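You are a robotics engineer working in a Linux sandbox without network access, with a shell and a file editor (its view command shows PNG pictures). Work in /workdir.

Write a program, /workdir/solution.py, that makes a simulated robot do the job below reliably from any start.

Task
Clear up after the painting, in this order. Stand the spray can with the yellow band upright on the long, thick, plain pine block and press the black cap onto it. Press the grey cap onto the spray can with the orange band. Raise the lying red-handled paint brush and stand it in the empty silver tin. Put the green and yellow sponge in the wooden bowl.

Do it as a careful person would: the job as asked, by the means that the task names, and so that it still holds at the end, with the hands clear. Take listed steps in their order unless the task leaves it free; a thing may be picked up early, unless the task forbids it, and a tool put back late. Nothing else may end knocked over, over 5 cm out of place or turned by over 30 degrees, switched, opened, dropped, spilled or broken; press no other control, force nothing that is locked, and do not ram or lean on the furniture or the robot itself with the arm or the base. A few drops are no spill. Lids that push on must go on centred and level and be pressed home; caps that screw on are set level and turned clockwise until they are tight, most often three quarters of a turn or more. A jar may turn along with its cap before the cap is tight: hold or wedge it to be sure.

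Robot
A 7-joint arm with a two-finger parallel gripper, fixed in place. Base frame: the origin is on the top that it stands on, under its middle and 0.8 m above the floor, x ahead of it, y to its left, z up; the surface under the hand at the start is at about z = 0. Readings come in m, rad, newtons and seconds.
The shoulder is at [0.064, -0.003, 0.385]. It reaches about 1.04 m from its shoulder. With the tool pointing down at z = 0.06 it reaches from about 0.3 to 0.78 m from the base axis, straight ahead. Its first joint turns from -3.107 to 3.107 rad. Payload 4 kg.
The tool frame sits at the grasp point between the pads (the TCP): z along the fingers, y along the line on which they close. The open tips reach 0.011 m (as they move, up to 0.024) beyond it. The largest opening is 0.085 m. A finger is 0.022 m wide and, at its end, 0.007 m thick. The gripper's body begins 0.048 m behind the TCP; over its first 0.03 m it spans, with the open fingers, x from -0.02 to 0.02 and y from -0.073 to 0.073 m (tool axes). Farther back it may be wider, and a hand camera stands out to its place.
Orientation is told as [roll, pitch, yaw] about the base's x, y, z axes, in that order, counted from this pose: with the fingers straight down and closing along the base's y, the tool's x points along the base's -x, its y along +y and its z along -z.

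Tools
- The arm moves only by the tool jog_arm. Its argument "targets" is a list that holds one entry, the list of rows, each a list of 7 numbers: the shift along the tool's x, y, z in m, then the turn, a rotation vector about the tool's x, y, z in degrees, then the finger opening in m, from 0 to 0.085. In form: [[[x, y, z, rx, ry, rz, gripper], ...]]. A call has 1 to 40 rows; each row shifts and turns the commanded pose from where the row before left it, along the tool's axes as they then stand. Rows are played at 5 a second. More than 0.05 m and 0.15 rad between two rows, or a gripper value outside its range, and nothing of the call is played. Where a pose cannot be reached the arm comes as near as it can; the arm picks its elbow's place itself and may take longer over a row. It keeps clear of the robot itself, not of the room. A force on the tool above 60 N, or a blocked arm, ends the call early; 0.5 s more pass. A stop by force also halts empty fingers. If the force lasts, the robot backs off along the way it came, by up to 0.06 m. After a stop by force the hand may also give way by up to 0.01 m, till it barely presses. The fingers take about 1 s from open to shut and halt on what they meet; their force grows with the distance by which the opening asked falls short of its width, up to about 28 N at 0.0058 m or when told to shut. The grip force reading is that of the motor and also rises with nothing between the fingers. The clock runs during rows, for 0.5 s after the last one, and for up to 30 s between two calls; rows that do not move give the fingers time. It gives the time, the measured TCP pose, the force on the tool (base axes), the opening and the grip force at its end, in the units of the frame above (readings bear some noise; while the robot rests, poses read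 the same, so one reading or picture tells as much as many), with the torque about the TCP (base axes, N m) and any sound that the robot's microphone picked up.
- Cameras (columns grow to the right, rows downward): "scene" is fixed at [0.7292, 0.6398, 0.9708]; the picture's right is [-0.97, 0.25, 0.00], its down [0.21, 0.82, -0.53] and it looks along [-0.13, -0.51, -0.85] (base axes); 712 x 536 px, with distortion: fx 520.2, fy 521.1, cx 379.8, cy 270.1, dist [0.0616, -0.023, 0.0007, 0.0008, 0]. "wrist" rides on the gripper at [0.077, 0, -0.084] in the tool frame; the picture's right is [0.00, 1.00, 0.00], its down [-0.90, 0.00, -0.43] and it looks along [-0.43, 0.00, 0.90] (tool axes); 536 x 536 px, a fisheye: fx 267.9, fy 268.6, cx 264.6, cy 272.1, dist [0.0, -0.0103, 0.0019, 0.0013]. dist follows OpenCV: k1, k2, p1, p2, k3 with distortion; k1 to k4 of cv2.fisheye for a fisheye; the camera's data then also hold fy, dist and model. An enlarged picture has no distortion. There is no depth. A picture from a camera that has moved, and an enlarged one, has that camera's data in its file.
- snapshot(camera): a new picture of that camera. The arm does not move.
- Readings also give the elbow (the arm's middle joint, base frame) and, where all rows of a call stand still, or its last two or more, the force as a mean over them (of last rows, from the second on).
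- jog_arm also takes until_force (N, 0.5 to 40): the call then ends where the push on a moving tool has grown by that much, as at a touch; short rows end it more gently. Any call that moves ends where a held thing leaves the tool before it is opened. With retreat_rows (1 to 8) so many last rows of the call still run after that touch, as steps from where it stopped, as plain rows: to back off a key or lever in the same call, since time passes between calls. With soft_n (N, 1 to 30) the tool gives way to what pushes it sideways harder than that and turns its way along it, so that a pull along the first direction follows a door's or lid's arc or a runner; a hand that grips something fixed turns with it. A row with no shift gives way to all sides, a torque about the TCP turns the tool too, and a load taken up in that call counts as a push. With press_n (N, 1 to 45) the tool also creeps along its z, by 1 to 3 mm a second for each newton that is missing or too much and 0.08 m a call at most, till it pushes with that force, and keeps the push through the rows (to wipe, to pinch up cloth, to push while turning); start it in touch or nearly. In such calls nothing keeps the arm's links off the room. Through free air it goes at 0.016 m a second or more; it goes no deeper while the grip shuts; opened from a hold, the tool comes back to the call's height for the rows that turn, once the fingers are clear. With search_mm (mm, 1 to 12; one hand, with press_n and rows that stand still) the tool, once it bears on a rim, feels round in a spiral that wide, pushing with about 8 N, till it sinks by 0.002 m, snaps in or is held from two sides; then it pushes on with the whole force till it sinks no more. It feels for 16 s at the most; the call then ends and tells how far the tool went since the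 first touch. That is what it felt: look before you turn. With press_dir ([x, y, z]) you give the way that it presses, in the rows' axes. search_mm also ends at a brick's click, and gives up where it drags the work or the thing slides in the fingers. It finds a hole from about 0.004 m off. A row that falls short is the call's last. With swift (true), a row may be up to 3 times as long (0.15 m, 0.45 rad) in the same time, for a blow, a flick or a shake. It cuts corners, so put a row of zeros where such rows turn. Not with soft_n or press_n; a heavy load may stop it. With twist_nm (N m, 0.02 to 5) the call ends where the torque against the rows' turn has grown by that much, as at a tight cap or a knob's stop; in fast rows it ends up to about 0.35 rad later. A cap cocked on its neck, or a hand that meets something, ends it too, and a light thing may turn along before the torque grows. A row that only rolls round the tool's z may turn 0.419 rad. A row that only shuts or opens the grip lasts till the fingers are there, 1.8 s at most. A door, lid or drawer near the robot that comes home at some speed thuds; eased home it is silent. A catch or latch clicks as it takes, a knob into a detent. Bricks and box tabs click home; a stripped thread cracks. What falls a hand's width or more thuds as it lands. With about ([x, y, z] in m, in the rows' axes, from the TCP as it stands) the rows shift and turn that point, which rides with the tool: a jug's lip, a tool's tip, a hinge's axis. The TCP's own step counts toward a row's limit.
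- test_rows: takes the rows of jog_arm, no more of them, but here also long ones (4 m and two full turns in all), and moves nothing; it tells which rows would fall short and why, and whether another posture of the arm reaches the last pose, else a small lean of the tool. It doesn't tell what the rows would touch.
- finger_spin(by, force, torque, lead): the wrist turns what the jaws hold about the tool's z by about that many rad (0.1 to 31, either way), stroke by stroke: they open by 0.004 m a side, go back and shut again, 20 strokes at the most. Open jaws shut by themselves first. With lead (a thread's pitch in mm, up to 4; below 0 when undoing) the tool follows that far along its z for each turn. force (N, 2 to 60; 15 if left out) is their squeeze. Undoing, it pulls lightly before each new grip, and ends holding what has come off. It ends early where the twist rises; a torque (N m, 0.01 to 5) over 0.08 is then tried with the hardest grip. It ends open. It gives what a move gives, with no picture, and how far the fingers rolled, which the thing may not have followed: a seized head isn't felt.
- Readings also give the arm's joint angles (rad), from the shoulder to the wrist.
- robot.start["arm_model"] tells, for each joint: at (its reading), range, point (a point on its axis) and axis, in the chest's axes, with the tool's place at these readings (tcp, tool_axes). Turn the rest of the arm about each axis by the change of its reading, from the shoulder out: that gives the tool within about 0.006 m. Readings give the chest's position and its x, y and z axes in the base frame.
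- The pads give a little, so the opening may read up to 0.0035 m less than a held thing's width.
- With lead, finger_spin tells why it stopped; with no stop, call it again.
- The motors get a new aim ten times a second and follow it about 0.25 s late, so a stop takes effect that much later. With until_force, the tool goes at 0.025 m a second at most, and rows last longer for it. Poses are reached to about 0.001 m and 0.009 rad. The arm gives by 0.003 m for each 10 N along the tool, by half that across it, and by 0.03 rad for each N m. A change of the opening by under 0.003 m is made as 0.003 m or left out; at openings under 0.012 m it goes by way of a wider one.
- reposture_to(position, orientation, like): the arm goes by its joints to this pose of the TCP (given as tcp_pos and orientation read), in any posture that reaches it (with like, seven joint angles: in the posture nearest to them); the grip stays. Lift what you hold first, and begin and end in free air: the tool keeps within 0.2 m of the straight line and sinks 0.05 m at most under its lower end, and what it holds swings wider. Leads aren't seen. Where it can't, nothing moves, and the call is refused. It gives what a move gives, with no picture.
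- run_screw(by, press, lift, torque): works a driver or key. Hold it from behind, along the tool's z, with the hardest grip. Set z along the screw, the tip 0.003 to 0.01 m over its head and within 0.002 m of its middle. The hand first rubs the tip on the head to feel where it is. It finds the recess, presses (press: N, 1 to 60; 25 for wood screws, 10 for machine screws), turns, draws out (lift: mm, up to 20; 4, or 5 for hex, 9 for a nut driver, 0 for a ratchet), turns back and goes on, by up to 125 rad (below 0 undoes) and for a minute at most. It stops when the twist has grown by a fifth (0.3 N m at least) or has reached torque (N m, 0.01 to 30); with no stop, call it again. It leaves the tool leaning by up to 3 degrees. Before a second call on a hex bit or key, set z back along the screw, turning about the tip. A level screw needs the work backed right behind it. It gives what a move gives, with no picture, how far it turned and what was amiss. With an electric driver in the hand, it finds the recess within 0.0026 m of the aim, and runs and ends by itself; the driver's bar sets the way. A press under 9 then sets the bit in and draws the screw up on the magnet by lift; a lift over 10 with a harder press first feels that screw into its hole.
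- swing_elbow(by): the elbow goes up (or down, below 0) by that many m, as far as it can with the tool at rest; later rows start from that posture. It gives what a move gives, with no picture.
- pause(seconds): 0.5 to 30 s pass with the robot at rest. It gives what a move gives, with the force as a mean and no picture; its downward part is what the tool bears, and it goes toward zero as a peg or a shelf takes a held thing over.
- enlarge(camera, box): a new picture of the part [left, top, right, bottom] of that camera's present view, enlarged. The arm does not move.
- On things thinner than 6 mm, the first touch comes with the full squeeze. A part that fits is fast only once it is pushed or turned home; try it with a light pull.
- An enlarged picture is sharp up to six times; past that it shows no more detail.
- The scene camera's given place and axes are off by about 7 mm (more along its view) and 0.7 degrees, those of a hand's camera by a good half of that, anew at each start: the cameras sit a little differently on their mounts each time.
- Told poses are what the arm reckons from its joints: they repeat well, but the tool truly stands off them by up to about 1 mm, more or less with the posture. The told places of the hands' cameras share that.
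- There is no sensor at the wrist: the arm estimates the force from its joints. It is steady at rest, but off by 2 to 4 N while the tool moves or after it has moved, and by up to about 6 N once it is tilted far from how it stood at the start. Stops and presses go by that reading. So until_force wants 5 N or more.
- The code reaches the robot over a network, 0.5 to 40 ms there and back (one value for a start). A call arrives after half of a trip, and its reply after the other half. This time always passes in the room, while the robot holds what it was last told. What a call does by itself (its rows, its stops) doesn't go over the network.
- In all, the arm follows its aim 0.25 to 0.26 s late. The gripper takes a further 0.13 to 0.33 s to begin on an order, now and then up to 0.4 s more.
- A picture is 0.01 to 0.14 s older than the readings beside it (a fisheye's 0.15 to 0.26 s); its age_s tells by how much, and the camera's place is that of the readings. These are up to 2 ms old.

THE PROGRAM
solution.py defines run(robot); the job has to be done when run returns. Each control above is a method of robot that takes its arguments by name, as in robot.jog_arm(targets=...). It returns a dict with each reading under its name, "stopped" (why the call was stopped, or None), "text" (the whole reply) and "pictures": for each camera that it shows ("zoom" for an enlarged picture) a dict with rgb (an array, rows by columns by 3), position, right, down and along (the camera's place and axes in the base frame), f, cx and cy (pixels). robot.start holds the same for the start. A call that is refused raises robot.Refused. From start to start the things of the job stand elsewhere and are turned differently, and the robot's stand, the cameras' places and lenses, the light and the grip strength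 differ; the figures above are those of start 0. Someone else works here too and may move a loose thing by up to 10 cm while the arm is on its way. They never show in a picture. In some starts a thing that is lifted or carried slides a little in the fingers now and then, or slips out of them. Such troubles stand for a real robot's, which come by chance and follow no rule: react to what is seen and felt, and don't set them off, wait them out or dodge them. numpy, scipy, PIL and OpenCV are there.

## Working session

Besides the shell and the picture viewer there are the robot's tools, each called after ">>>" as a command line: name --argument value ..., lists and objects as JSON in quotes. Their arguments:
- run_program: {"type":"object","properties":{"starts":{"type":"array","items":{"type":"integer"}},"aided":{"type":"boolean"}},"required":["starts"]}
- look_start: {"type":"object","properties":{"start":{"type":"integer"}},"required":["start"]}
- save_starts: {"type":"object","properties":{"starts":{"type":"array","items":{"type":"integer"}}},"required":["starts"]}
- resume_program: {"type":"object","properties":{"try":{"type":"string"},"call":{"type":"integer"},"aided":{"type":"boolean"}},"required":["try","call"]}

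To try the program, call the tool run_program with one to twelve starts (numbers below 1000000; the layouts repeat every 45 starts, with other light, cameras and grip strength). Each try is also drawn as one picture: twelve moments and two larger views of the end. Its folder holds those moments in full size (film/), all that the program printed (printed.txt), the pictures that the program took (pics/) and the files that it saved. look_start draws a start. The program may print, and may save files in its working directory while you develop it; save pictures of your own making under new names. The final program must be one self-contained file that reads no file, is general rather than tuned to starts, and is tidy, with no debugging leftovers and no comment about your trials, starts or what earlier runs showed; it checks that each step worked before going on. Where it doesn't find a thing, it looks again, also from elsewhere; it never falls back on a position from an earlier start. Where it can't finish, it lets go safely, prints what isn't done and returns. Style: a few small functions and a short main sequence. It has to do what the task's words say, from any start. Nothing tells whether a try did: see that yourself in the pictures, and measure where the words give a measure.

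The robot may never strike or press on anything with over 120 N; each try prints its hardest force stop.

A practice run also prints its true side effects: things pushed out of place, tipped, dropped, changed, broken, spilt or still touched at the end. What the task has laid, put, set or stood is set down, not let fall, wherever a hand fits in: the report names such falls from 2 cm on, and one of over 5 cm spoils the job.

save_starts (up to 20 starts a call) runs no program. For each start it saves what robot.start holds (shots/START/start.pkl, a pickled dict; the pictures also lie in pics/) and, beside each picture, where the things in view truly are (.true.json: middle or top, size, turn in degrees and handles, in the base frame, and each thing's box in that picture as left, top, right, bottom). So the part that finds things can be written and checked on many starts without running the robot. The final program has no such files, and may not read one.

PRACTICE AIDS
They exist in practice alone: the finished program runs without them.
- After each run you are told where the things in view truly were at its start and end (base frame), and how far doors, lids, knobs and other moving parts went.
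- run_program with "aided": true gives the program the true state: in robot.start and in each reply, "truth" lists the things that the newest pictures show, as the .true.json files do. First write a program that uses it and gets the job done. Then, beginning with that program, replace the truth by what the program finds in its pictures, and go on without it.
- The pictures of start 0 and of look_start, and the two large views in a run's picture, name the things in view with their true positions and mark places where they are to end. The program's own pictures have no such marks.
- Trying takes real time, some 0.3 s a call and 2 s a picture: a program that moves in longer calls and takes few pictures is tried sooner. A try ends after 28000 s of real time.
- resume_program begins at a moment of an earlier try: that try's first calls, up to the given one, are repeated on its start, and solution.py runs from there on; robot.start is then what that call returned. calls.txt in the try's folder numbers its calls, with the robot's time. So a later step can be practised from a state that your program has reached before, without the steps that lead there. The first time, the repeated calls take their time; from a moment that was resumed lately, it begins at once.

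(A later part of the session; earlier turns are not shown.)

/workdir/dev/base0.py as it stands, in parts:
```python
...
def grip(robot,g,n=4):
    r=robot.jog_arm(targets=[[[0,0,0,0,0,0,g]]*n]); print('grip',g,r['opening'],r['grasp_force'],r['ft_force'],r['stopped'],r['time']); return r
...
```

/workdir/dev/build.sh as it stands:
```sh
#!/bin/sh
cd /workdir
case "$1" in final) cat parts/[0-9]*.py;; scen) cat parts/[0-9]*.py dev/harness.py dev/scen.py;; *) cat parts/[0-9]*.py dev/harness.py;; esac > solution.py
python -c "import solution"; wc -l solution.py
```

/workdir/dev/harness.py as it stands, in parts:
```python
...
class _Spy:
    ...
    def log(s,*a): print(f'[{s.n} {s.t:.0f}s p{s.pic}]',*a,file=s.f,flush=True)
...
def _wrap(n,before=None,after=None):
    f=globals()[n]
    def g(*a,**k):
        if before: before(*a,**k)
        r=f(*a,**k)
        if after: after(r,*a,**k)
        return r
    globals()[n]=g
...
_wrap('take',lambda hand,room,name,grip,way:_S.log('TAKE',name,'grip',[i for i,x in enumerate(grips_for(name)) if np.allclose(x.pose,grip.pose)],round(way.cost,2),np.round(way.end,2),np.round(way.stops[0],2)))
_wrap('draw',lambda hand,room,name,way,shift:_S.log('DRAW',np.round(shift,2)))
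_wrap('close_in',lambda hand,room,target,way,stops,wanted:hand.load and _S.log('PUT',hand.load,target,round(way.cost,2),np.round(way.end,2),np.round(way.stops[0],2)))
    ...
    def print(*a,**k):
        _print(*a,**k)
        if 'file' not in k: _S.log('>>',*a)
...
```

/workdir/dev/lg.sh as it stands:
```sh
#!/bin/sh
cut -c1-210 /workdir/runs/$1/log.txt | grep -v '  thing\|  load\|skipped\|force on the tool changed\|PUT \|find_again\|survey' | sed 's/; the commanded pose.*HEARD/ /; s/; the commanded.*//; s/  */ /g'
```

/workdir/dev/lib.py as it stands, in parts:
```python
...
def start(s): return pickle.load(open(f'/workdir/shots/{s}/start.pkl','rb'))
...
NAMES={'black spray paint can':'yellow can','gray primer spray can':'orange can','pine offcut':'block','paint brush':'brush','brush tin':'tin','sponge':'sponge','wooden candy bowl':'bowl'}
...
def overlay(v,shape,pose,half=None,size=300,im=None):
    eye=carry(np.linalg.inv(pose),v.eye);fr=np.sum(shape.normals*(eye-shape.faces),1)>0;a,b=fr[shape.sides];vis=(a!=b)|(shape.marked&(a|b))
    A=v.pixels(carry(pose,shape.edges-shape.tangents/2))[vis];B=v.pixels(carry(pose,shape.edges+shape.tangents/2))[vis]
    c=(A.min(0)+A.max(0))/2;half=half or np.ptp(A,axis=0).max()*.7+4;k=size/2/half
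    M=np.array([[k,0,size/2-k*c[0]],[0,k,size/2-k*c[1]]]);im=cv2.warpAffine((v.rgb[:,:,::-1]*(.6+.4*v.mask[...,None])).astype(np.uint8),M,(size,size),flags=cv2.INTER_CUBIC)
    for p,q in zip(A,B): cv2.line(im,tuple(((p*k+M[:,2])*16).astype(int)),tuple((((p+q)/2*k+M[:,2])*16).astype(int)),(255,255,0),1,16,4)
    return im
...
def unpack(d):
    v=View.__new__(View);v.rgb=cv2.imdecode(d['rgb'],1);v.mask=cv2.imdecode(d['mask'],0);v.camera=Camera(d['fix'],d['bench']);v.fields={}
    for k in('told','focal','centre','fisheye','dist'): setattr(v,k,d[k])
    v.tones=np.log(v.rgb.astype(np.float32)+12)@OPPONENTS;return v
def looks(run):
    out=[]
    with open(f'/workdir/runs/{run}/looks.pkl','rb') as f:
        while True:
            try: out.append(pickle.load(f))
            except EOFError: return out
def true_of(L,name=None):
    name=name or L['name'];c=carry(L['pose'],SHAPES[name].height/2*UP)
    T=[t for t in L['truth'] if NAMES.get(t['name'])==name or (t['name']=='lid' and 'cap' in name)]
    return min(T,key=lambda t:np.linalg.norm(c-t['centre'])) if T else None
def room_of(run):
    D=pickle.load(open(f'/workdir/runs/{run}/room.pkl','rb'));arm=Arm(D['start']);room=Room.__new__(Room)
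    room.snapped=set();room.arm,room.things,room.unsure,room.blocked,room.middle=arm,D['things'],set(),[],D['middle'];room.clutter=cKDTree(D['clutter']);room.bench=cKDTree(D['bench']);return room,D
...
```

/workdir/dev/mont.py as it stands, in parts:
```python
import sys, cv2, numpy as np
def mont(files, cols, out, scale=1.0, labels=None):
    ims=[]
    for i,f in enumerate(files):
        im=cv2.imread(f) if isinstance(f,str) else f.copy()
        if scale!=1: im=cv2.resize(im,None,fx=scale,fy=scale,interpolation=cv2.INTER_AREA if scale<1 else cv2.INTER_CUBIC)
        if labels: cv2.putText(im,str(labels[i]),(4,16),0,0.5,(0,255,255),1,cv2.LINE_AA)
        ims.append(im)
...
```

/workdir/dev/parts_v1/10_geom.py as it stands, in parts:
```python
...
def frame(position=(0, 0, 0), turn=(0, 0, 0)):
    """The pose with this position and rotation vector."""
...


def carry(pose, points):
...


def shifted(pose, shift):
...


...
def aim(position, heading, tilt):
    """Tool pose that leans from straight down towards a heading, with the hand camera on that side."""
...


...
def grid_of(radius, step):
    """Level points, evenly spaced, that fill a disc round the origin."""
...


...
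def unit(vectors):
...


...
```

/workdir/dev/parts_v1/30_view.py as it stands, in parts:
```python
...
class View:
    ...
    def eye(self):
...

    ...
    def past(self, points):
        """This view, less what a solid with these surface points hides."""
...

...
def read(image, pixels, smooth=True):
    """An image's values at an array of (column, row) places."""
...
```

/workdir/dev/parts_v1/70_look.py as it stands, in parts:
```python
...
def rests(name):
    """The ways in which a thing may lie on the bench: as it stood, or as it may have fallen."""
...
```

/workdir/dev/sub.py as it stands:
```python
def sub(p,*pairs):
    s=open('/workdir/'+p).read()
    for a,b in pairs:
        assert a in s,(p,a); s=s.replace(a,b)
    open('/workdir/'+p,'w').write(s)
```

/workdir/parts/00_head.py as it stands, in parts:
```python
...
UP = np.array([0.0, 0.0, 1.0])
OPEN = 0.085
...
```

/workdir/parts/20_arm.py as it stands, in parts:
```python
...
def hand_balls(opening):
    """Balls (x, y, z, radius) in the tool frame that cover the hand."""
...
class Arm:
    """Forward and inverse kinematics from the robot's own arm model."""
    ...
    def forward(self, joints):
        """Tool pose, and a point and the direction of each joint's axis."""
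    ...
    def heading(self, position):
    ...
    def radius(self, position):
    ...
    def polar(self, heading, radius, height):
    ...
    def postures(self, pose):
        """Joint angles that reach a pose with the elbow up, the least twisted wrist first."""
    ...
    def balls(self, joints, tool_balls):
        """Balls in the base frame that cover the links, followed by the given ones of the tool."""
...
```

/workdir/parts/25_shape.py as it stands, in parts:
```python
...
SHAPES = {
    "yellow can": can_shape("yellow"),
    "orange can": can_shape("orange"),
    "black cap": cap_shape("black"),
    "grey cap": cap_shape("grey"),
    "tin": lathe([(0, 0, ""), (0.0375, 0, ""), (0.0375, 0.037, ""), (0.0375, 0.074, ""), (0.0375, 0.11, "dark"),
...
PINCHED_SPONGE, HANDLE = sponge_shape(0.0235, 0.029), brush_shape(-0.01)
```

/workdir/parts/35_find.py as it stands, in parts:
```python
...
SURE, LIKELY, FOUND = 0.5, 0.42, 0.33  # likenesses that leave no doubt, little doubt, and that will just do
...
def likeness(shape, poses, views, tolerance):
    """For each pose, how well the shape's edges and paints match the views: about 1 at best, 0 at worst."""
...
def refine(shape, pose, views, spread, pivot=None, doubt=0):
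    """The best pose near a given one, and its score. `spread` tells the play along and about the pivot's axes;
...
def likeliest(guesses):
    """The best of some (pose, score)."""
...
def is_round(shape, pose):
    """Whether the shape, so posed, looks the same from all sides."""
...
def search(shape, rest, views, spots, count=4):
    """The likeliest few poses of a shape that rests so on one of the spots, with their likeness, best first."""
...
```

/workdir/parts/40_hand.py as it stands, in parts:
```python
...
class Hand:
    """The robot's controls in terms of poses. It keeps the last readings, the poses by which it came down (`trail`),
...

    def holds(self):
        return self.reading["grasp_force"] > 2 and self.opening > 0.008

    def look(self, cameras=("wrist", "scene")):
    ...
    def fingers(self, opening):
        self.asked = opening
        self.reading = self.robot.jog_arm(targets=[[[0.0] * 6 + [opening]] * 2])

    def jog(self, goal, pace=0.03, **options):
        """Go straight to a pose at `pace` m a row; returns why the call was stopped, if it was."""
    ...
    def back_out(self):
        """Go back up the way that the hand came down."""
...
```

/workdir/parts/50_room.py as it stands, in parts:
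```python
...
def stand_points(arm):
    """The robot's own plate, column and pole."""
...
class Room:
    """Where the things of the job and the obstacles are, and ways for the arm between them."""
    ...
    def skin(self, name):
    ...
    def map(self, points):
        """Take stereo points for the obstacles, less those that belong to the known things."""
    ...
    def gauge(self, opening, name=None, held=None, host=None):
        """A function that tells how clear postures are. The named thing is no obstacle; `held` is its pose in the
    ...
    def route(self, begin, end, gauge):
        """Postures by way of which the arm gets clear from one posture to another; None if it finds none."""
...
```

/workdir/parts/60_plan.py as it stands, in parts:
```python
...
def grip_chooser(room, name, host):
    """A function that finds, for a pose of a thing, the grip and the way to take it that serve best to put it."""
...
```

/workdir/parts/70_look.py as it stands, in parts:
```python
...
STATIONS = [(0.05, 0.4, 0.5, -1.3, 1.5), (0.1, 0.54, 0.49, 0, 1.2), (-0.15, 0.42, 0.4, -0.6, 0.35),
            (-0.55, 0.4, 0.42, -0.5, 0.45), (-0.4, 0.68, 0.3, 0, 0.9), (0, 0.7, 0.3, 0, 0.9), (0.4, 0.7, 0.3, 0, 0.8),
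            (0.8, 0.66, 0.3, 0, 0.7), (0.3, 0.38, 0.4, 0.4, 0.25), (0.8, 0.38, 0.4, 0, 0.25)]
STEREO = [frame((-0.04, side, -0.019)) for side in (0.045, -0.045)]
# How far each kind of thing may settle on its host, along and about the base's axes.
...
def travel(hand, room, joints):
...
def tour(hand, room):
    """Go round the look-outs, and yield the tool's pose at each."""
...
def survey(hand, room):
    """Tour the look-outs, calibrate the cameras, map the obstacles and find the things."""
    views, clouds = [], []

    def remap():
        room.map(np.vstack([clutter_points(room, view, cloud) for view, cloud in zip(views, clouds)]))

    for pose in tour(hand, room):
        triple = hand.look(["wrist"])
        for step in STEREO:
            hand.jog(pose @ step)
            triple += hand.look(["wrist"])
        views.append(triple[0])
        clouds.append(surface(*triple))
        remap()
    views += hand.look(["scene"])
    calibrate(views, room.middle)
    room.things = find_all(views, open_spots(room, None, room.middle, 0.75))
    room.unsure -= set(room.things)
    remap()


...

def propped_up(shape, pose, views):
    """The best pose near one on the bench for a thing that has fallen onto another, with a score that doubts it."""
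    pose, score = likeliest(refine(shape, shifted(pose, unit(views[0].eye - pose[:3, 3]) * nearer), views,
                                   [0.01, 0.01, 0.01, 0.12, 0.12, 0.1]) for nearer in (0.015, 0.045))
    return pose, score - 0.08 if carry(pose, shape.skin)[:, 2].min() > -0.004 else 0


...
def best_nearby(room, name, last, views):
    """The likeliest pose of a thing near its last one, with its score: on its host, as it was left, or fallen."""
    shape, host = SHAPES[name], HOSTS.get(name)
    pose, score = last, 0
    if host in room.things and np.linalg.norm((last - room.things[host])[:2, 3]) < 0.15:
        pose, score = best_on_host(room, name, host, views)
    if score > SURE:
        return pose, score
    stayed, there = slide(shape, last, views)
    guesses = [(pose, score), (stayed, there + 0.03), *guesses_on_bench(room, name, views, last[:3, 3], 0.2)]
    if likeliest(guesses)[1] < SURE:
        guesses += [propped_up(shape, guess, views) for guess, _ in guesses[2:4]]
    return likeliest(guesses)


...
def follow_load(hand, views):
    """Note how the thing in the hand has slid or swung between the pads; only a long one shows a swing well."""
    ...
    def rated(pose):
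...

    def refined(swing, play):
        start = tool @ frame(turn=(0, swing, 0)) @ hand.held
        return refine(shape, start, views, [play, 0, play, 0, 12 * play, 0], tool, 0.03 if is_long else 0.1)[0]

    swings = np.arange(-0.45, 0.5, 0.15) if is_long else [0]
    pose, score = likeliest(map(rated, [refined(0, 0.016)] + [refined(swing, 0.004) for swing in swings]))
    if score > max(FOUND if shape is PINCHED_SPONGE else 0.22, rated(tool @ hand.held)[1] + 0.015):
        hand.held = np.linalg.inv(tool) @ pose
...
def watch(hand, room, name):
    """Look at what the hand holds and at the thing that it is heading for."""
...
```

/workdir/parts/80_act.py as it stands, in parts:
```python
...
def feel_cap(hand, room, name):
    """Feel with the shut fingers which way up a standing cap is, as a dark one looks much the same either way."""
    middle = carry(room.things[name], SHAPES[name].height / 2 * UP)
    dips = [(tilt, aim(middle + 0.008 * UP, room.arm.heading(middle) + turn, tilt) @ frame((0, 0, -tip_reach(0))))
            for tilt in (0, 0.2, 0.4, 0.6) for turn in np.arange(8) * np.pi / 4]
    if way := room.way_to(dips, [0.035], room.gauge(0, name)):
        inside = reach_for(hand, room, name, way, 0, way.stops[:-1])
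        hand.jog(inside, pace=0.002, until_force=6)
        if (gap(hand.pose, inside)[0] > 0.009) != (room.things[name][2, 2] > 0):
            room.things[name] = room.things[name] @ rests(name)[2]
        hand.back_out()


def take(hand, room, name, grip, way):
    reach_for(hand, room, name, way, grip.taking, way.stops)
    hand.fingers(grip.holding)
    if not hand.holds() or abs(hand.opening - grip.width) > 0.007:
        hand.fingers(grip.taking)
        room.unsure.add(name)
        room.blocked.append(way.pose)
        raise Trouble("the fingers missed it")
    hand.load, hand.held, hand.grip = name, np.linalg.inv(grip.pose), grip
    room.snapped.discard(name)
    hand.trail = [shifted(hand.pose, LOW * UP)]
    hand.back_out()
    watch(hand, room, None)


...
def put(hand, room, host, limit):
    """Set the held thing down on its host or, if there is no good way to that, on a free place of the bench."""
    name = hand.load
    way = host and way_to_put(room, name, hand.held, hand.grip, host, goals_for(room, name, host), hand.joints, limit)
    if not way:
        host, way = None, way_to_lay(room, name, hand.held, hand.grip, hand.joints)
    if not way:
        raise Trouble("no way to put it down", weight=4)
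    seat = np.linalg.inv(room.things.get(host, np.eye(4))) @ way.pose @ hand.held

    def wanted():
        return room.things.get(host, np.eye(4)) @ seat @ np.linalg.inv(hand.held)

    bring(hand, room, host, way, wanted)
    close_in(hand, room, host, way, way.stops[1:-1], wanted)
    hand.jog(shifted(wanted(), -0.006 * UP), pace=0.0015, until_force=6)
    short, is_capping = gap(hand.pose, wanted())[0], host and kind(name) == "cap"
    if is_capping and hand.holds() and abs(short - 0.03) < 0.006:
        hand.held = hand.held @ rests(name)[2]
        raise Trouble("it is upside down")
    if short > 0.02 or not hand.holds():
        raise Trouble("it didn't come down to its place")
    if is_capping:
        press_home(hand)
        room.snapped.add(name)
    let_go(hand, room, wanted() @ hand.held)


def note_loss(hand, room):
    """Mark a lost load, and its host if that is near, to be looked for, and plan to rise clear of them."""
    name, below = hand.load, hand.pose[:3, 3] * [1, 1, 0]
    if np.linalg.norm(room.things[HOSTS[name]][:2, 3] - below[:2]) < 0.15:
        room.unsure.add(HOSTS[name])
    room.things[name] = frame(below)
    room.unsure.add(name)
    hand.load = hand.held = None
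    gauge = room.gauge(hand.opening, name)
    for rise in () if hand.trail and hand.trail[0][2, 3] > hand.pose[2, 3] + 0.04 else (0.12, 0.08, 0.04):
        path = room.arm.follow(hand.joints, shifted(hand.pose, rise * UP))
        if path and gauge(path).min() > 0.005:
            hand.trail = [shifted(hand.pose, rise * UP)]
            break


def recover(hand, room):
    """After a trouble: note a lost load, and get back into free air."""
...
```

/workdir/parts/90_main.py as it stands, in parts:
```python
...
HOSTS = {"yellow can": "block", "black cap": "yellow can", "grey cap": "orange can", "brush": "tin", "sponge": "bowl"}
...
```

```bash
cd /workdir; cat > dev/v2.py <<'E'
exec(open('/workdir/dev/lib.py').read())
ims=[]
for run,what,name,ns in eval(sys.argv[1]):
    for L in looks(run):
        if L['what']==what and L['name']==name and L['n'] in ns:
            t=true_of(L);print(L['n'],t and {k:v for k,v in t.items() if k in('centre','yaw','tilt','foot_top_z')})
            p=L['result'][0] if 'result' in L else L['pose']
            for v in L['views']:
                v=unpack(v);ims.append(overlay(v,SHAPES[name],p,size=300,half=200 if v.fisheye else 110))
mont(ims,4,'view/a.png')
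E
python3 dev/v2.py "[('024_start105','load','yellow can',[137]),('024_start105','near','yellow can',[151,156]),('024_start96','load','yellow can',[127])]"; cat runs/024_start103/calls.txt | head -8; python3 - <<'E'
exec(open('/workdir/dev/lib.py').read())
for s in range(45):
    S=start(s);a=Arm(S);sc=S['pictures']['scene'];m=sc['position']-sc['along']*sc['position'][2]/sc['along'][2];p=np.array(S['tcp_pos'])
    print(s,np.round([a.heading(p)-a.heading(m),a.radius(p),p[2],a.heading(m),S['orientation'][2],S['joint angles'][6]],2).tolist(),end='; ')
E
```

```text
137 {'centre': [0.468, 0.44, 0.095], 'yaw': 178.0, 'tilt': 16, 'foot_top_z': [-0.004, 0.194]}
151 {'centre': [0.45, 0.392, 0.062], 'yaw': 132.0, 'tilt': 69, 'foot_top_z': [-0.012, 0.136]}
156 {'centre': [0.45, 0.392, 0.062], 'yaw': 132.0, 'tilt': 69, 'foot_top_z': [-0.012, 0.136]}
127 {'centre': [0.583, 0.548, 0.093], 'yaw': -172.0, 'tilt': 7, 'foot_top_z': [-0.001, 0.186]}
1 2.6 s reposture_to
2 5.1 s reposture_to
3 5.8 s reposture_to
4 7.3 s pause
5 8.0 s jog_arm
6 10.4 s reposture_to
7 12.9 s reposture_to
8 13.9 s pause
0 [0.91, 0.41, 0.37, 0.12, 0.0, 2.1]; 1 [-0.1, 0.4, 0.41, 0.13, 0.0, 2.4]; 2 [0.79, 0.49, 0.36, 0.22, 0.0, 2.14]; 3 [-0.33, 0.48, 0.36, 0.19, 0.01, -2.66]; 4 [-0.18, 0.36, 0.4, 0.23, 0.0, 2.27]; 5 [0.36, 0.49, 0.39, 0.18, 0.0, 2.43]; 6 [0.77, 0.49, 0.35, 0.06, 0.0, 2.26]; 7 [0.43, 0.47, 0.41, 0.15, 0.0, 2.46]; 8 [-0.5, 0.42, 0.4, 0.13, 0.0, -2.48]; 9 [0.89, 0.39, 0.36, 0.22, 0.0, 2.02]; 10 [0.38, 0.43, 0.33, 0.81, 0.0, 1.93]; 11 [-0.53, 0.47, 0.39, 0.27, 0.0, -2.57]; 12 [-0.11, 0.4, 0.37, 0.33, 0.0, 2.65]; 13 [-0.05, 0.4, 0.43, 0.13, 0.0, 2.33]; 14 [-0.1, 0.46, 0.37, 0.2, 0.0, 2.63]; 15 [-0.2, 0.4, 0.43, 0.31, 0.0, 2.67]; 16 [-0.06, 0.38, 0.35, 0.41, 0.0, 2.52]; 17 [-0.19, 0.4, 0.4, 0.25, 0.0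, 2.69]; 18 [0.52, 0.43, 0.42, 0.62, -0.0, 1.97]; 19 [0.56, 0.42, 0.38, 0.45, 0.0, 2.12]; 20 [0.37, 0.51, 0.32, 0.21, -0.0, 2.37]; 21 [0.53, 0.49, 0.32, 0.04, 0.0, 2.39]; 22 [0.37, 0.48, 0.34, -0.59, -0.0, -2.52]; 23 [0.58, 0.49, 0.33, -0.02, 0.0, 2.39]; 24 [0.02, 0.49, 0.36, 0.53, 0.0, 2.44]; 25 [-0.42, 0.4, 0.39, 0.45, 0.0, 2.69]; 26 [0.74, 0.43, 0.32, 0.42, 0.0, 1.95]; 27 [0.88, 0.47, 0.39, 0.35, -0.0, 1.9]; 28 [0.82, 0.42, 0.39, 0.13, -0.0, 2.18]; 29 [0.15, 0.45, 0.41, 0.25, 0.0, 2.45]; 30 [-0.18, 0.43, 0.37, 0.15, 0.0, -2.4]; 31 [-0.01, 0.46, 0.39, 0.15, 0.0, 2.52]; 32 [-0.51, 0.4, 0.39, 0.25, 0.0, -2.58]; 33 [0.53, 0.42, 0.35, 0.36, 0.0, 2.23]; 34 [-0.6, 0.43, 0.35, 0.3, 0.0, -2.42]; 35 [1.0, 0.48, 0.36, 0.12, 0.0, 2.0]; 36 [0.31, 0.41, 0.37, 0.15, 0.0, 2.45]; 37 [-0.08, 0.4, 0.39, 0.24, 0.0, 2.57]; 38 [-0.55, 0.43, 0.42, 0.38, 0.0, -2.66]; 39 [0.84, 0.43, 0.34, 0.22, 0.0, 2.06]; 40 [0.78, 0.43, 0.42, 0.23, 0.0, 2.13]; 41 [0.34, 0.45, 0.33, -0.03, 0.0, 2.42]; 42 [0.35, 0.46, 0.38, 0.24, 0.0, 2.4]; 43 [-0.33, 0.48, 0.39, 0.28, -0.0, -2.74]; 44 [-0.68, 0.48, 0.36, 0.56, 0.0, -2.66]; 
```

View /workdir/view/a.png

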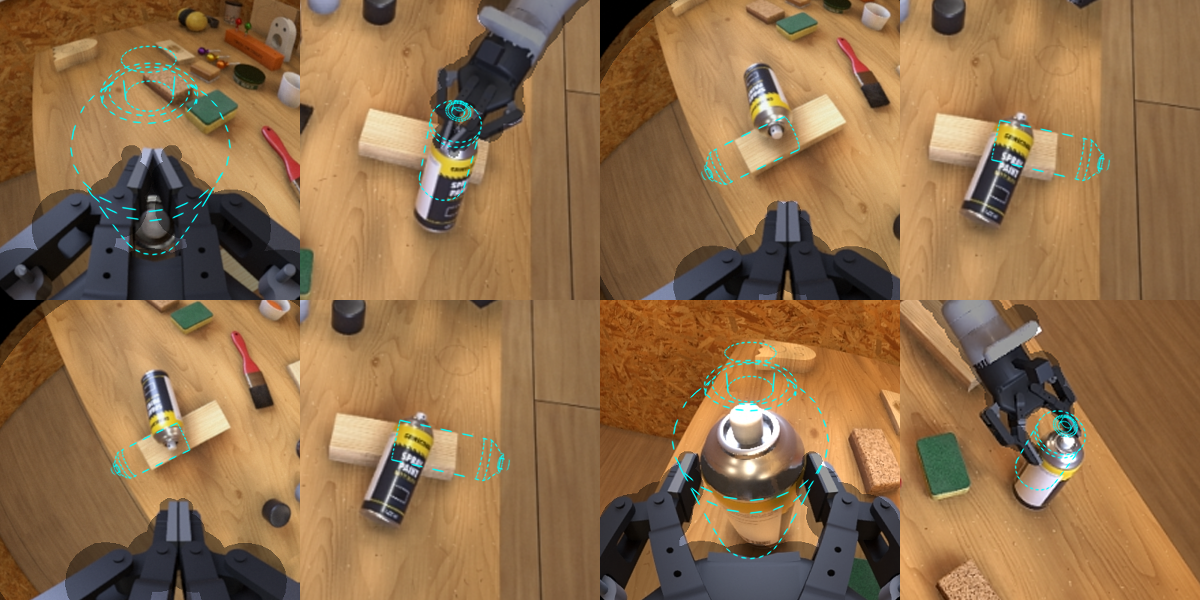

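```bash
cd /workdir; cat > dev/fm.py <<'E'
exec(open('/workdir/dev/lib.py').read())
def first(S):
    global RANDOM
    RANDOM=np.random.default_rng(0)
    a=Arm(S);sc=S['pictures']['scene'] if 'pictures' in S else None
    R=Room(a,sc) if sc else None
    return a,R
def show(a,R,q0,verbose=False):
    turn,radius,height,yaw,tilt=STATIONS[0];h=a.heading(R.middle)+turn;pose=aim(a.polar(h,radius,height),h+yaw,tilt)
    q=a.postures(pose)[0];g=R.gauge(OPEN);route=R.route(q0,q,g);P=[q0]+route
    path=np.vstack([np.linspace(x,y,20) for x,y in zip(P,P[1:])]);B=np.array([a.balls(j,hand_balls(OPEN)) for j in path])
    r=(np.linalg.norm(B[...,:2]-a.shoulder[:2],axis=-1)+B[...,3]).max();z=(B[...,2]-B[...,3]).min()
    if verbose: print(np.round(P,2),[np.round(a.forward(j)[0][:3,3],2) for j in path[::3]])
    return len(route),round(r,2),round(z,2)
if __name__=='__main__':
    R,D=room_of('024_start103');R.things={};R.clutter=cKDTree(stand_points(R.arm));print(show(R.arm,R,np.array(D['start']['joint angles']),True))
    for s in range(60):
        S=start(s);a,R=first(S);print(s,*show(a,R,np.array(S['joint angles'])),end='; ')
E
python3 dev/fm.py; grep -n "36[6-9]\|37[0-3]" runs/024_start107/calls.txt | head; awk '/missed/{f=1} f{print}' runs/024_start107/log.txt | cut -c1-170 | head -16; grep -h "load sponge" runs/02[1-4]*/log.txt | awk '{print $NF}' | sort -n | uniq -c | head -12 | tr '\n' ';'
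```

```text
[[ 0.14  0.34  0.76  1.64 -0.25  1.25 -2.47]
 [ 0.85  0.54  0.    1.83 -1.98 -1.85  0.7 ]] [array([ 0.44, -0.17,  0.37]), array([ 0.62, -0.09,  0.38]), array([ 0.73, -0.01,  0.43]), array([0.77, 0.04, 0.47]), array([0.74, 0.04, 0.49]), array([0.65, 0.04, 0.49]), array([0.51, 0.04, 0.49])]
(1, np.float64(0.74), np.float64(0.35))
0 1 0.73 0.35; 1 1 0.65 0.4; 2 1 0.78 0.34; 3 1 0.77 0.34; 4 1 0.65 0.39; 5 1 0.79 0.36; 6 1 0.77 0.33; 7 1 0.78 0.38; 8 1 0.74 0.38; 9 1 0.72 0.33; 10 2 0.74 0.32; 11 1 0.77 0.37; 12 1 0.74 0.34; 13 1 0.76 0.38; 14 1 0.77 0.34; 15 1 0.75 0.39; 16 1 0.72 0.33; 17 1 0.75 0.37; 18 1 0.75 0.39; 19 1 0.74 0.35; 20 1 0.78 0.3; 21 1 0.78 0.3; 22 1 0.77 0.32; 23 1 0.78 0.3; 24 1 0.78 0.33; 25 1 0.74 0.35; 26 1 0.73 0.3; 27 1 0.77 0.36; 28 1 0.74 0.36; 29 1 0.77 0.37; 30 1 0.74 0.32; 31 1 0.77 0.36; 32 1 0.73 0.36; 33 1 0.73 0.33; 34 1 0.74 0.33; 35 1 0.77 0.33; 36 1 0.74 0.34; 37 1 0.74 0.36; 38 1 0.76 0.39; 39 1 0.73 0.32; 40 1 0.75 0.39; 41 1 0.76 0.3; 42 1 0.77 0.35; 43 1 0.77 0.36; 44 1 0.77 0.34; 45 1 0.78 0.37; 46 1 0.78 0.32; 47 1 0.73 0.38; 48 1 0.75 0.32; 49 1 0.77 0.38; 50 1 0.73 0.3; 51 1 0.75 0.31; 52 1 0.74 0.4; 53 1 0.75 0.36; 54 1 0.78 0.31; 55 1 0.75 0.39; 56 1 0.77 0.36; 57 1 0.77 0.36; 58 1 0.76 0.34; 59 1 0.78 0.33; 309:309 366.1 s pause
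310:310 366.1 s snapshot
311:311 366.1 s snapshot
312:312 369.8 s jog_arm
313:313 370.8 s pause
314:314 370.8 s snapshot
315:315 370.8 s snapshot
366:366 454.2 s pause
367:367 454.2 s snapshot
368:368 454.3 s snapshot
[370 459s p121] >> sponge: the fingers missed it
[370 459s p121] RECOVER [0.768 0.379 0.033]
[375 466s p121] find_again sponge
[378 467s p123]   near sponge 0.64 err [ 0.3 -1.   0. ] [0. 0. 1.]
[378 467s p123] found sponge 0.61/0.60/0.56 shown 1.0/1.0 err [ 0.3 -1.   0. ] [0. 0. 1.]
[378 467s p123] TAKE sponge grip [1] 1.94 [0.56 1.33 0.   0.86 0.39 0.51 2.45] [0.   0.   0.13]
[384 475s p125]   thing sponge 0.63/0.62/0.56 shown 1.0/1.0 err [ 0.5 -1.1  0. ]
[388 478s p127]   thing sponge 0.61/0.62/0.52 shown 1.0/0.8 err [ 0.4 -0.9  0. ]
[392 482s p129]   thing sponge 0.57/0.57/0.47 shown 1.0/0.7 err [ 0.7 -0.8  0. ]
[396 485s p131]   thing sponge 0.50/0.43/0.49 shown 1.0/0.6 err [ 1.8 -0.8  0. ]
[401 491s p133]   load sponge 0.44/0.41/0.40 shown 0.8/0.6 err [ 3.1  0.  -1.8] slid [0. 8.] -0.04 0.0464 5.2
[401 491s p133] BRING sponge bowl 1.75 [ 0.521 -0.079  0.054]
[405 497s p135]   load sponge 0.45/0.41/0.42 shown 0.8/0.6 err [ 2.9 -0.1 -2. ] slid [0. 8.] -0.04 0.0464 5.6
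[405 497s p135]   thing bowl 0.07/0.07/0.07 shown 0.0/0.0 err [ 0.5 -2.9 -1. ]
[410 502s p137]   load sponge 0.32/0.32/0.23 shown 0.7/0.2 err [ 1.9 -2.9 -1.9] slid [0. 8.] -0.04 0.0464 5.3
[410 502s p137]   thing bowl 0.58/0.53/0.55 shown 0.9/0.8 err [-0.3 -3.7 -1. ]
      1 4.4;      1 4.5;      2 4.6;      4 4.7;      5 4.8;     10 4.9;      3 5.0;      8 5.1;     16 5.2;     14 5.3;     16 5.4;     10 5.5;
```

```bash
cd /workdir; sed -n '368,372p;396,399p' runs/024_start107/calls.txt; cat > dev/fm2.py <<'E'
from fm import *
SS=[start(s) for s in range(60)]
for tuck in ([.3,.1,0,2.2,-.6,0,1.2],[.3,.0,0,2.2,-.6,-.2,1.2],[.3,.1,0,2.2,-.3,0,.7],[.4,.05,0,2.3,-.6,-.3,.7],[.3,.1,0,2.25,0,0,.7]):
    o=[]
    for S in SS:
        a,R=first(S);q0=np.array(S['joint angles']);turn,radius,height,yaw,tilt=STATIONS[0];m=a.heading(R.middle);h=m+turn;q=a.postures(aim(a.polar(h,radius,height),h+yaw,tilt))[0]
        t=np.array(tuck)+[m,0,0,0,0,0,0];g=R.gauge(OPEN);r1=R.route(q0,t,g);r2=R.route(t,q,g);P=[q0]+r1+r2
        path=np.vstack([np.linspace(x,y,15) for x,y in zip(P,P[1:])]);B=np.array([a.balls(j,hand_balls(OPEN)) for j in path])
        rad=np.linalg.norm(B[...,:2]-a.shoulder[:2],axis=-1)+B[...,3]
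        o.append((len(P),rad.max(),rad[0].max(),(B[...,2]-B[...,3]).min(),(B[0,:,2]-B[0,:,3]).min()-(B[...,2]-B[...,3]).min(),rad[-1].max(),q[5]))
    o=np.array(o);print(tuck,o.max(0).round(2),o.min(0).round(2),(o[:,0]>3).sum())
E
cd dev; python3 fm2.py
```

```text
368 454.3 s snapshot
369 456.6 s jog_arm
370 458.9 s jog_arm
371 460.4 s pause
372 461.1 s jog_arm
396 485.4 s snapshot
397 488.3 s jog_arm
398 490.3 s jog_arm
399 491.3 s pause
[0.3, 0.1, 0, 2.2, -0.6, 0, 1.2] [ 4.    0.63  0.57  0.36  0.13  0.5  -1.85] [ 3.    0.63  0.42  0.27  0.01  0.5  -1.85] 1
[0.3, 0.0, 0, 2.2, -0.6, -0.2, 1.2] [ 4.    0.62  0.57  0.4   0.11  0.5  -1.85] [ 3.    0.62  0.42  0.29  0.    0.5  -1.85] 1
[0.3, 0.1, 0, 2.2, -0.3, 0, 0.7] [ 4.    0.65  0.57  0.36  0.13  0.5  -1.85] [ 3.    0.64  0.42  0.27  0.01  0.5  -1.85] 1
[0.4, 0.05, 0, 2.3, -0.6, -0.3, 0.7] [ 4.    0.61  0.57  0.4   0.13  0.5  -1.85] [ 3.    0.61  0.42  0.27  0.    0.5  -1.85] 1
[0.3, 0.1, 0, 2.25, 0, 0, 0.7] [ 4.    0.65  0.57  0.33  0.15  0.5  -1.85] [ 3.    0.65  0.42  0.26  0.02  0.5  -1.85] 1
```

```bash
cd /workdir/dev; python3 - <<'E'
from sub import sub
sub('parts/40_hand.py',
('''    def holds(self):
        return self.reading["grasp_force"] > 2 and self.opening > 0.008
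''','''    def pinches(self):
        return self.reading["grasp_force"] > 2 and self.opening > 0.008

    def holds(self):
        """Whether the load is still properly in the grip, and not just caught by a narrow end."""
        return self.pinches() and (self.load == "brush" or self.opening > self.grip.width - 0.012)
'''),
('''        self.reading = self.robot.jog_arm(targets=[[[0.0] * 6 + [opening]] * 2])
''','''        self.reading = self.robot.jog_arm(targets=[[[0.0] * 6 + [opening]] * 4])
'''))
sub('parts/80_act.py',
('''    if not hand.holds() or abs(hand.opening - grip.width) > 0.007:''','''    if not hand.pinches() or abs(hand.opening - grip.width) > 0.007:'''),
('''    hand.back_out()
    watch(hand, room, None)
''','''    hand.back_out()
'''),
('''    name = hand.load
    way = host and''','''    name = hand.load
    watch(hand, room, None)
    way = host and'''),
('''    name, below = hand.load, hand.pose[:3, 3] * [1, 1, 0]
''','''    name, below = hand.load, hand.pose[:3, 3] * [1, 1, 0]
    if hand.pinches():
        height = carry(hand.pose @ hand.held, SHAPES[name].skin)[:, 2].min()
        hand.jog(shifted(hand.pose, -height * UP), pace=0.004, until_force=5)
        hand.fingers(OPEN)
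'''),
('''    """Mark a lost load, and its host if that is near, to be looked for, and plan to rise clear of them."""
''','''    """Mark a lost load, and its host if that is near, to be looked for, and plan to rise clear of them.
    What the fingers have caught by an end is first set down where it is."""
'''))
sub('parts/70_look.py',
('''STEREO = [''','''TUCKED = np.array([0.3, 0, 0, 2.15, -0.6, -0.2, 1.2])  # joints that keep the hand close in while the wrist turns over
STEREO = ['''),
('''    for pose in tour(hand, room):
        triple''','''    try:
        travel(hand, room, TUCKED + room.arm.heading(room.middle) * np.eye(7)[0])
    except Trouble as trouble:
        print(f"tucking in: {trouble}")
        recover(hand, room)
    for pose in tour(hand, room):
        triple'''),
('''def propped_up(shape, pose, views):
    """The best pose near one on the bench for a thing that has fallen onto another, with a score that doubts it."""
    pose, score = likeliest(refine(shape, shifted(pose, unit(views[0].eye - pose[:3, 3]) * nearer), views,
                                   [0.01, 0.01, 0.01, 0.12, 0.12, 0.1]) for nearer in (0.015, 0.045))
    return pose, score - 0.08 if carry(pose, shape.skin)[:, 2].min() > -0.004 else 0
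''','''def guesses_propped(name, views, middle):
    """Poses, with scores that doubt them, in which a thing may have fallen partly or wholly onto another."""
    shape, guesses = SHAPES[name], []
    for rest, (tilt, rise) in itertools.product(rests(name), ((0.3, 0), (-0.3, 0), (0, 0.038))):
        if rise or not is_round(shape, rest):
            rest = frame(turn=(0, tilt, 0)) @ rest
            rest = shifted(rest, (rise - carry(rest, shape.skin)[:, 2].min()) * UP)
            guesses += search(shape, rest, views, middle * [1, 1, 0] + grid_of(0.2, 0.01), 1)
    for pose, _ in sorted(guesses, key=lambda guess: -guess[1])[:3]:
        pose, score = refine(shape, pose, views, [0.008, 0.008, 0.008, 0.1, 0.1, 0.1])
        if carry(pose, shape.skin)[:, 2].min() > -0.004:
            yield pose, score - 0.08
'''),
('''        guesses += [propped_up(shape, guess, views) for guess, _ in guesses[2:4]]''','''        guesses += guesses_propped(name, views, last[:3, 3])'''),
('''    def refined(swing, play):
        start = tool @ frame(turn=(0, swing, 0)) @ hand.held
        return refine(shape, start, views, [play, 0, play, 0, 12 * play, 0], tool, 0.03 if is_long else 0.1)[0]

    swings = np.arange(-0.45, 0.5, 0.15) if is_long else [0]
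    pose, score = likeliest(map(rated, [refined(0, 0.016)] + [refined(swing, 0.004) for swing in swings]))
''','''    def refined(start, play=0.004):
        return rated(refine(shape, start, views, [play, 0, play, 0, 12 * play, 0], tool, 0.03 if is_long else 0.1)[0])

    swings = [frame(turn=(0, swing, 0)) @ hand.held for swing in (np.arange(-0.45, 0.5, 0.15) if is_long else [0])]
    pose, score = likeliest([refined(tool @ hand.held, 0.016)] + [refined(tool @ swing) for swing in swings])
    if score < FOUND and shape is not PINCHED_SPONGE:
        slid = np.array([tool @ frame((x, 0, z)) @ swing for x, z, _ in grid_of(0.06, 0.01) for swing in swings])
        slid = slid[np.argsort(-likeness(shape, slid, views, 0.006))[:4]]
        pose, score = likeliest([(pose, score), *map(refined, slid)])
'''))
E
cat > pr1.py <<'E'
exec(open('/workdir/dev/lib.py').read())
class H: pass
Ls=[L for L in looks('024_start96') if L['what']=='load' and L['name']=='yellow can']
h=H();h.load='yellow can';h.held=np.linalg.inv(Ls[0]['tool'])@Ls[0]['pose']
for L in Ls:
    V=[unpack(v) for v in L['views']];h.pose=L['tool'];t=time.process_time();follow_load(h,V);p=h.pose@h.held
    print(L['n'],np.round((carry(p,.08875*UP)-true_of(L)['centre'])*1e3,1),likeness(SHAPES['yellow can'],p[None],V,.0015),true_of(L).get('tilt'),round(np.degrees(np.arccos(p[2,2]))),round(time.process_time()-t,1))
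R,D=room_of('024_start105');V=[]
for L in looks('024_start105'):
    if L['what']=='near' and L['name']=='yellow can' and L['n']<170:
        R.things=L['things'];R.unsure={'yellow can'};V+=[unpack(v) for v in L['views']];t=time.process_time();p,s=best_nearby(R,'yellow can',L['pose'],V)
        print(L['n'],round(s,2),np.round((carry(p,.08875*UP)-true_of(L)['centre'])*1e3,1),p[2,:3],round(time.process_time()-t,1))
R.things['yellow can']=p
for host,lim in(('block',4),('block',6),(None,np.inf)):
    t=time.process_time();r=grip_chooser(R,'yellow can',host)(p,lim);print(host,lim,r and (r[0].price,r[1].cost,r[1].end),round(time.process_time()-t))
E
python3 pr1.py
```

```text
122 [-1.1 -1.3 -1.2] [0.441] 0 0 0.9
127 [-4.1  3.2 -0.4] [0.41] 7 3 1.6
134 [-5.4 -3.  -0.3] [0.434] 10 8 0.9
140 [-4.9 -4.2 -0.6] [0.4] 11 8 0.9
152 [-3.6 -3.   1.7] [0.462] 7 8 0.9
163 [-2.2 -2.8  1.8] [0.434] 6 8 0.9
171 [-3.6 -1.6  1.5] [0.453] 4 1 0.9
175 [-3.7 -2.8  1.8] [0.453] 6 1 0.9
179 [-3.9 -2.3  1.2] [0.461] 6 1 0.9
151 0.33 [ 1.6 -1.4 -1.1] [-0.936 -0.011  0.352] 5.2
156 0.35 [ 1.9 -1.4 -1.2] [-0.938  0.013  0.346] 9.9
161 0.36 [ 1.9 -1.5 -0.8] [-0.937  0.058  0.344] 14.7
167 0.36 [ 2.1 -1.1 -1. ] [-0.942 -0.061  0.329] 19.9
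block 4 (0.07499999999999996, np.float64(0.5153988528684702), array([0.925, 0.927, 0.   , 1.659, 0.505, 0.497, 2.384])) 1
block 6 (0.07499999999999996, np.float64(0.5153988528684702), array([0.925, 0.927, 0.   , 1.659, 0.505, 0.497, 2.384])) 1
None inf (0.07499999999999996, np.float64(0.5153988528684702), array([0.925, 0.927, 0.   , 1.659, 0.505, 0.497, 2.384])) 2
```

```bash
cd /workdir/dev; cat > pr2.py <<'E'
exec(open('/workdir/dev/lib.py').read())
from multiprocessing import Pool
cv2.setNumThreads(1)
def one(a):
    run,k,name=a;L=[L for L in looks(run) if L['what']=='near'][k];V=[unpack(v) for v in L['views']]
    T=[t for t in L['truth'] if NAMES.get(t['name'])==name or (t['name']=='lid' and 'cap' in name)];o=[]
    for p,s in guesses_propped(name,V,L['pose'][:3,3]):
        c=carry(p,SHAPES[name].height/2*UP)
        if all(np.linalg.norm(c-t['centre'])>.05 for t in T):
            near=min(L['truth'],key=lambda t:np.linalg.norm(c-t['centre']));o.append((round(s+.08,2),near['name'][:14]))
    return name,max(o,default=(0,''))
if __name__=='__main__':
    J=[]
    for run in ['024_start95','024_start96','024_start102','024_start104','024_start106','024_start107']:
        n=len([L for L in looks(run) if L['what']=='near']);J+=[(run,k,name) for k in range(0,n,2) for name in HOSTS]
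    R={}
    for n,o in Pool(2).imap(one,J): R.setdefault(n,[]).append(o)
    for n,o in R.items(): print(n,len(o),[(float(a),b) for a,b in sorted(o)[::-1][:7]])
E
time python3 pr2.py; time python3 ld1.py 16
```

```text
yellow can 23 [(0.37, 'lid'), (0.36, 'lid'), (0.36, 'gray primer sp'), (0.35, 'gray primer sp'), (0.32, 'black spray pa'), (0.31, 'lid'), (0.3, 'pine offcut')]
black cap 23 [(0.59, 'lid'), (0.54, 'lid'), (0.53, 'brush tin'), (0.47, 'wooden handscr'), (0.43, 'handscrew jaw'), (0.43, 'gray primer sp'), (0.39, 'paint brush')]
grey cap 23 [(0.51, 'gray primer sp'), (0.47, 'gray primer sp'), (0.46, 'thin twist bit'), (0.43, 'gray primer sp'), (0.43, 'gray primer sp'), (0.42, 'paint cup'), (0.42, 'gray primer sp')]
brush 23 [(0.48, 'paint brush'), (0.38, 'sponge'), (0.37, 'wooden handscr'), (0.36, 'paint brush'), (0.35, 'marked pine sl'), (0.34, 'sponge'), (0.34, 'paint brush')]
sponge 23 [(0.42, 'lid'), (0.35, 'pine offcut'), (0.35, 'pine offcut'), (0.35, 'pine offcut'), (0.35, 'medium forstne'), (0.34, 'sponge'), (0.34, 'large forstner')]
yellow can  18 | med 0.0mm 0.00 bad 0.00 | med 0.5mm 0.00 bad 0.00 | med 0.5mm 0.01 bad 0.00 | med 0.7mm 0.01 bad 0.11 0.6s
black cap   19 | med 0.0mm 0.00 bad 0.00 | med 0.4mm 0.01 bad 0.00 | med 2.4mm 0.12 bad 0.74 | med 3.5mm 0.23 bad 0.89 0.1s
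grey cap    21 | med 0.0mm 0.00 bad 0.00 | med 0.5mm 0.02 bad 0.00 | med 2.5mm 0.12 bad 0.67 | med 3.9mm 0.22 bad 1.00 0.1s
brush       17 | med 0.0mm 0.00 bad 0.00 | med 1.0mm 0.01 bad 0.06 | med 1.6mm 0.01 bad 0.00 | med 2.3mm 0.01 bad 0.18 0.3s
sponge      19 | med 0.0mm 0.00 bad 0.00 | med 4.7mm 0.01 bad 0.47 | med 3.0mm 0.15 bad 0.84 | med 5.0mm 0.33 bad 0.95 0.1s
real	2m51.198s
user	5m28.268s
sys	0m5.582s

real	0m54.142s
user	1m37.300s
sys	0m2.173s
```

```bash
cd /workdir/dev; python3 - <<'E'
from sub import sub
sub('parts/70_look.py',
('''def guesses_propped(name, views, middle):''','''def guesses_propped(room, name, views, middle):'''),
('''    shape, guesses = SHAPES[name], []
    for rest, (tilt''','''    shape, guesses = SHAPES[name], []
    for other in sorted(set(room.things) - room.unsure - {name, "block"}):
        views = [view.past(room.skin(other)) for view in views]
    for rest, (tilt'''),
('''            yield pose, score - 0.08''','''            yield pose, score - 0.06'''),
('''guesses_propped(name, views, last[:3, 3])''','''guesses_propped(room, name, views, last[:3, 3])'''))
sub('dev/pr2.py',("    for p,s in guesses_propped(name,V","    R,D=room_of(run);R.things=L['things']\n    for p,s in guesses_propped(R,name,V"),("s+.08","s+.06"))
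sub('dev/harness.py',("_wrap('draw',","_fg=Hand.fingers\ndef _fg2(s,o):\n    _fg(s,o)\n    if o<.05: _S.log('  fingers',o,s.opening,s.reading['grasp_force'])\nHand.fingers=_fg2\n_wrap('draw',"))
E
sed -i "s/'  thing\\\\|/'  fingers\\\\|  thing\\\\|/" lg.sh; cat lg.sh; python3 pr2.py; python3 pr1.py | tail -7; cat > tour1.py <<'E'
exec(open('/workdir/dev/lib.py').read())
for f in sorted(glob.glob('/workdir/runs/02[1-4]*/room.pkl')):
    run=f.split('/')[-2];R,D=room_of(run);a=R.arm;g=R.gauge(OPEN);m=a.heading(R.middle);Q=[np.array(D['start']['joint angles']),TUCKED+m*np.eye(7)[0]]
    for turn,radius,height,yaw,tilt in STATIONS: Q.append(a.postures(aim(a.polar(m+turn,radius,height),m+turn+yaw,tilt))[0])
    print(run,[int(1e3*g(np.linspace(x,y,25)).min()) for x,y in zip(Q,Q[1:])])
E
python3 tour1.py
```

```text
#!/bin/sh
cut -c1-210 /workdir/runs/$1/log.txt | grep -v '  fingers\|  thing\|  load\|skipped\|force on the tool changed\|PUT \|find_again\|survey' | sed 's/; the commanded pose.*HEARD/ /; s/; the commanded.*//; s/  */ /g'
yellow can 23 [(0.36, 'lid'), (0.34, 'black spray pa'), (0.31, 'pine offcut'), (0.29, 'thin twist bit'), (0.29, 'paint cup'), (0.27, 'paint brush'), (0.26, 'sponge')]
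black cap 23 [(0.58, 'lid'), (0.56, 'lid'), (0.55, 'lid'), (0.44, 'sponge'), (0.41, 'sponge'), (0.36, 'sponge'), (0.34, 'pine offcut')]
grey cap 23 [(0.5, 'gray primer sp'), (0.47, 'paint cup'), (0.42, 'paint cup'), (0.41, 'gray primer sp'), (0.4, 'gray primer sp'), (0.35, 'sponge'), (0.35, 'paint cup')]
brush 23 [(0.48, 'paint brush'), (0.48, 'brush tin'), (0.44, 'handscrew jaw'), (0.43, 'sponge'), (0.38, 'wooden handscr'), (0.38, 'paint brush'), (0.37, 'paint brush')]
sponge 23 [(0.39, 'paint cup'), (0.37, 'pine offcut'), (0.37, 'pine offcut'), (0.37, 'gray primer sp'), (0.35, 'lid'), (0.33, 'thin twist bit'), (0.33, 'sponge')]
151 0.35 [ 1.6 -1.4 -1.1] [-0.936 -0.011  0.352] 3.8
156 0.37 [ 1.9 -1.4 -1.2] [-0.938  0.013  0.346] 7.4
161 0.38 [ 1.9 -1.5 -0.8] [-0.937  0.058  0.344] 11.3
167 0.38 [ 2.1 -1.1 -1. ] [-0.942 -0.061  0.329] 14.7
block 4 (0.07499999999999996, np.float64(0.5153988528684702), array([0.925, 0.927, 0.   , 1.659, 0.505, 0.497, 2.384])) 1
block 6 (0.07499999999999996, np.float64(0.5153988528684702), array([0.925, 0.927, 0.   , 1.659, 0.505, 0.497, 2.384])) 1
None inf (0.07499999999999996, np.float64(0.5153988528684702), array([0.925, 0.927, 0.   , 1.659, 0.505, 0.497, 2.384])) 1
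021_start93 [61, 57, 57, 78, 27, -22, -22, 54, 54, 57, 82]
021_start94 [59, 57, 57, 69, 1, -26, -22, 53, 54, 57, 82]
021_start95 [2, 58, 57, 59, -5, -41, -33, 23, 55, 57, 82]
021_start96 [64, 57, 57, 78, 72, 29, 29, 54, 54, 56, 72]
021_start97 [58, 57, 57, 78, 2, -25, -21, 54, 54, 57, 82]
021_start98 [31, 57, 57, 78, 8, -25, -21, 54, 54, 57, 82]
022_start94 [59, 57, 57, 71, 1, -26, -21, 54, 54, 57, 82]
022_start98 [25, 57, 57, 78, 6, -24, -20, 54, 54, 57, 82]
023_start97 [58, 57, 57, 77, 6, -24, -20, 54, 54, 57, 82]
023_start99 [-1, 57, 57, 78, 7, -25, -15, 54, 54, 56, 82]
024_start102 [-2, 58, 58, 79, 12, -23, -20, 54, 54, 57, 82]
024_start103 [48, 58, 52, 78, 78, 56, -11, 18, 54, 57, 82]
024_start104 [72, 57, 57, 73, -2, -25, -23, 53, 54, 57, 82]
024_start105 [69, 58, 58, 78, 47, -6, 0, 54, 55, 57, 82]
024_start106 [70, 58, 58, 78, 31, -23, -15, 54, 54, 57, 82]
024_start107 [68, 58, 58, 78, 30, -21, -18, 54, 54, 57, 82]
024_start95 [2, 58, 54, 55, -6, -42, -33, 21, 55, 57, 82]
024_start96 [64, 57, 57, 78, 70, 34, 34, 54, 54, 56, 72]
```

```bash
cd /workdir/dev; cat > tour2.py <<'E'
exec(open('/workdir/dev/lib.py').read())
for run in ['021_start95','023_start99','024_start102','022_start98','024_start103']:
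    R,D=room_of(run);a=R.arm;g=R.gauge(OPEN);m=a.heading(R.middle);q0=np.array(D['start']['joint angles']);t=TUCKED+m*np.eye(7)[0]
    P=np.linspace(q0,t,25);c=g(P);k=c.argmin();B=a.balls(P[k],hand_balls(OPEN));d,i=R.clutter.query(B[:,:3]);j=(d-B[:,3]).argmin()
    print(run,q0.round(2),k,c[k].round(3),c[0].round(3),'ball',j,B[j].round(2),'pt',R.clutter.data[i[j]].round(2),'stand' if i[j]<len(stand_points(a)) else 'map')
E
python3 tour2.py
```

```text
021_start95 [ 0.28  0.49  0.73  1.39 -0.32  1.38 -2.7 ] 0 0.002 0.002 ball 24 [ 0.54 -0.13  0.45  0.02] pt [ 0.54 -0.15  0.47] map
023_start99 [ 0.42  0.34  1.    1.51 -0.28  1.45 -2.56] 2 -0.001 0.012 ball 23 [ 0.5  -0.14  0.47  0.02] pt [ 0.52 -0.15  0.47] map
024_start102 [ 0.39  0.58  0.89  1.5  -0.46  1.28 -2.59] 0 -0.002 -0.002 ball 35 [ 0.54 -0.07  0.6   0.05] pt [ 0.57 -0.11  0.6 ] map
022_start98 [-0.51  0.67 -0.97  1.47  0.56  1.3   2.63] 0 0.026 0.026 ball 5 [ 0.28 -0.13  0.72  0.07] pt [ 0.32 -0.22  0.71] map
024_start103 [ 0.14  0.34  0.76  1.64 -0.25  1.25 -2.47] 14 0.049 0.066 ball 36 [ 0.58 -0.04  0.52  0.03] pt [ 0.65 -0.06  0.53] map
```

```bash
cd /workdir; dev/build.sh
```

```text
1640 solution.py
```

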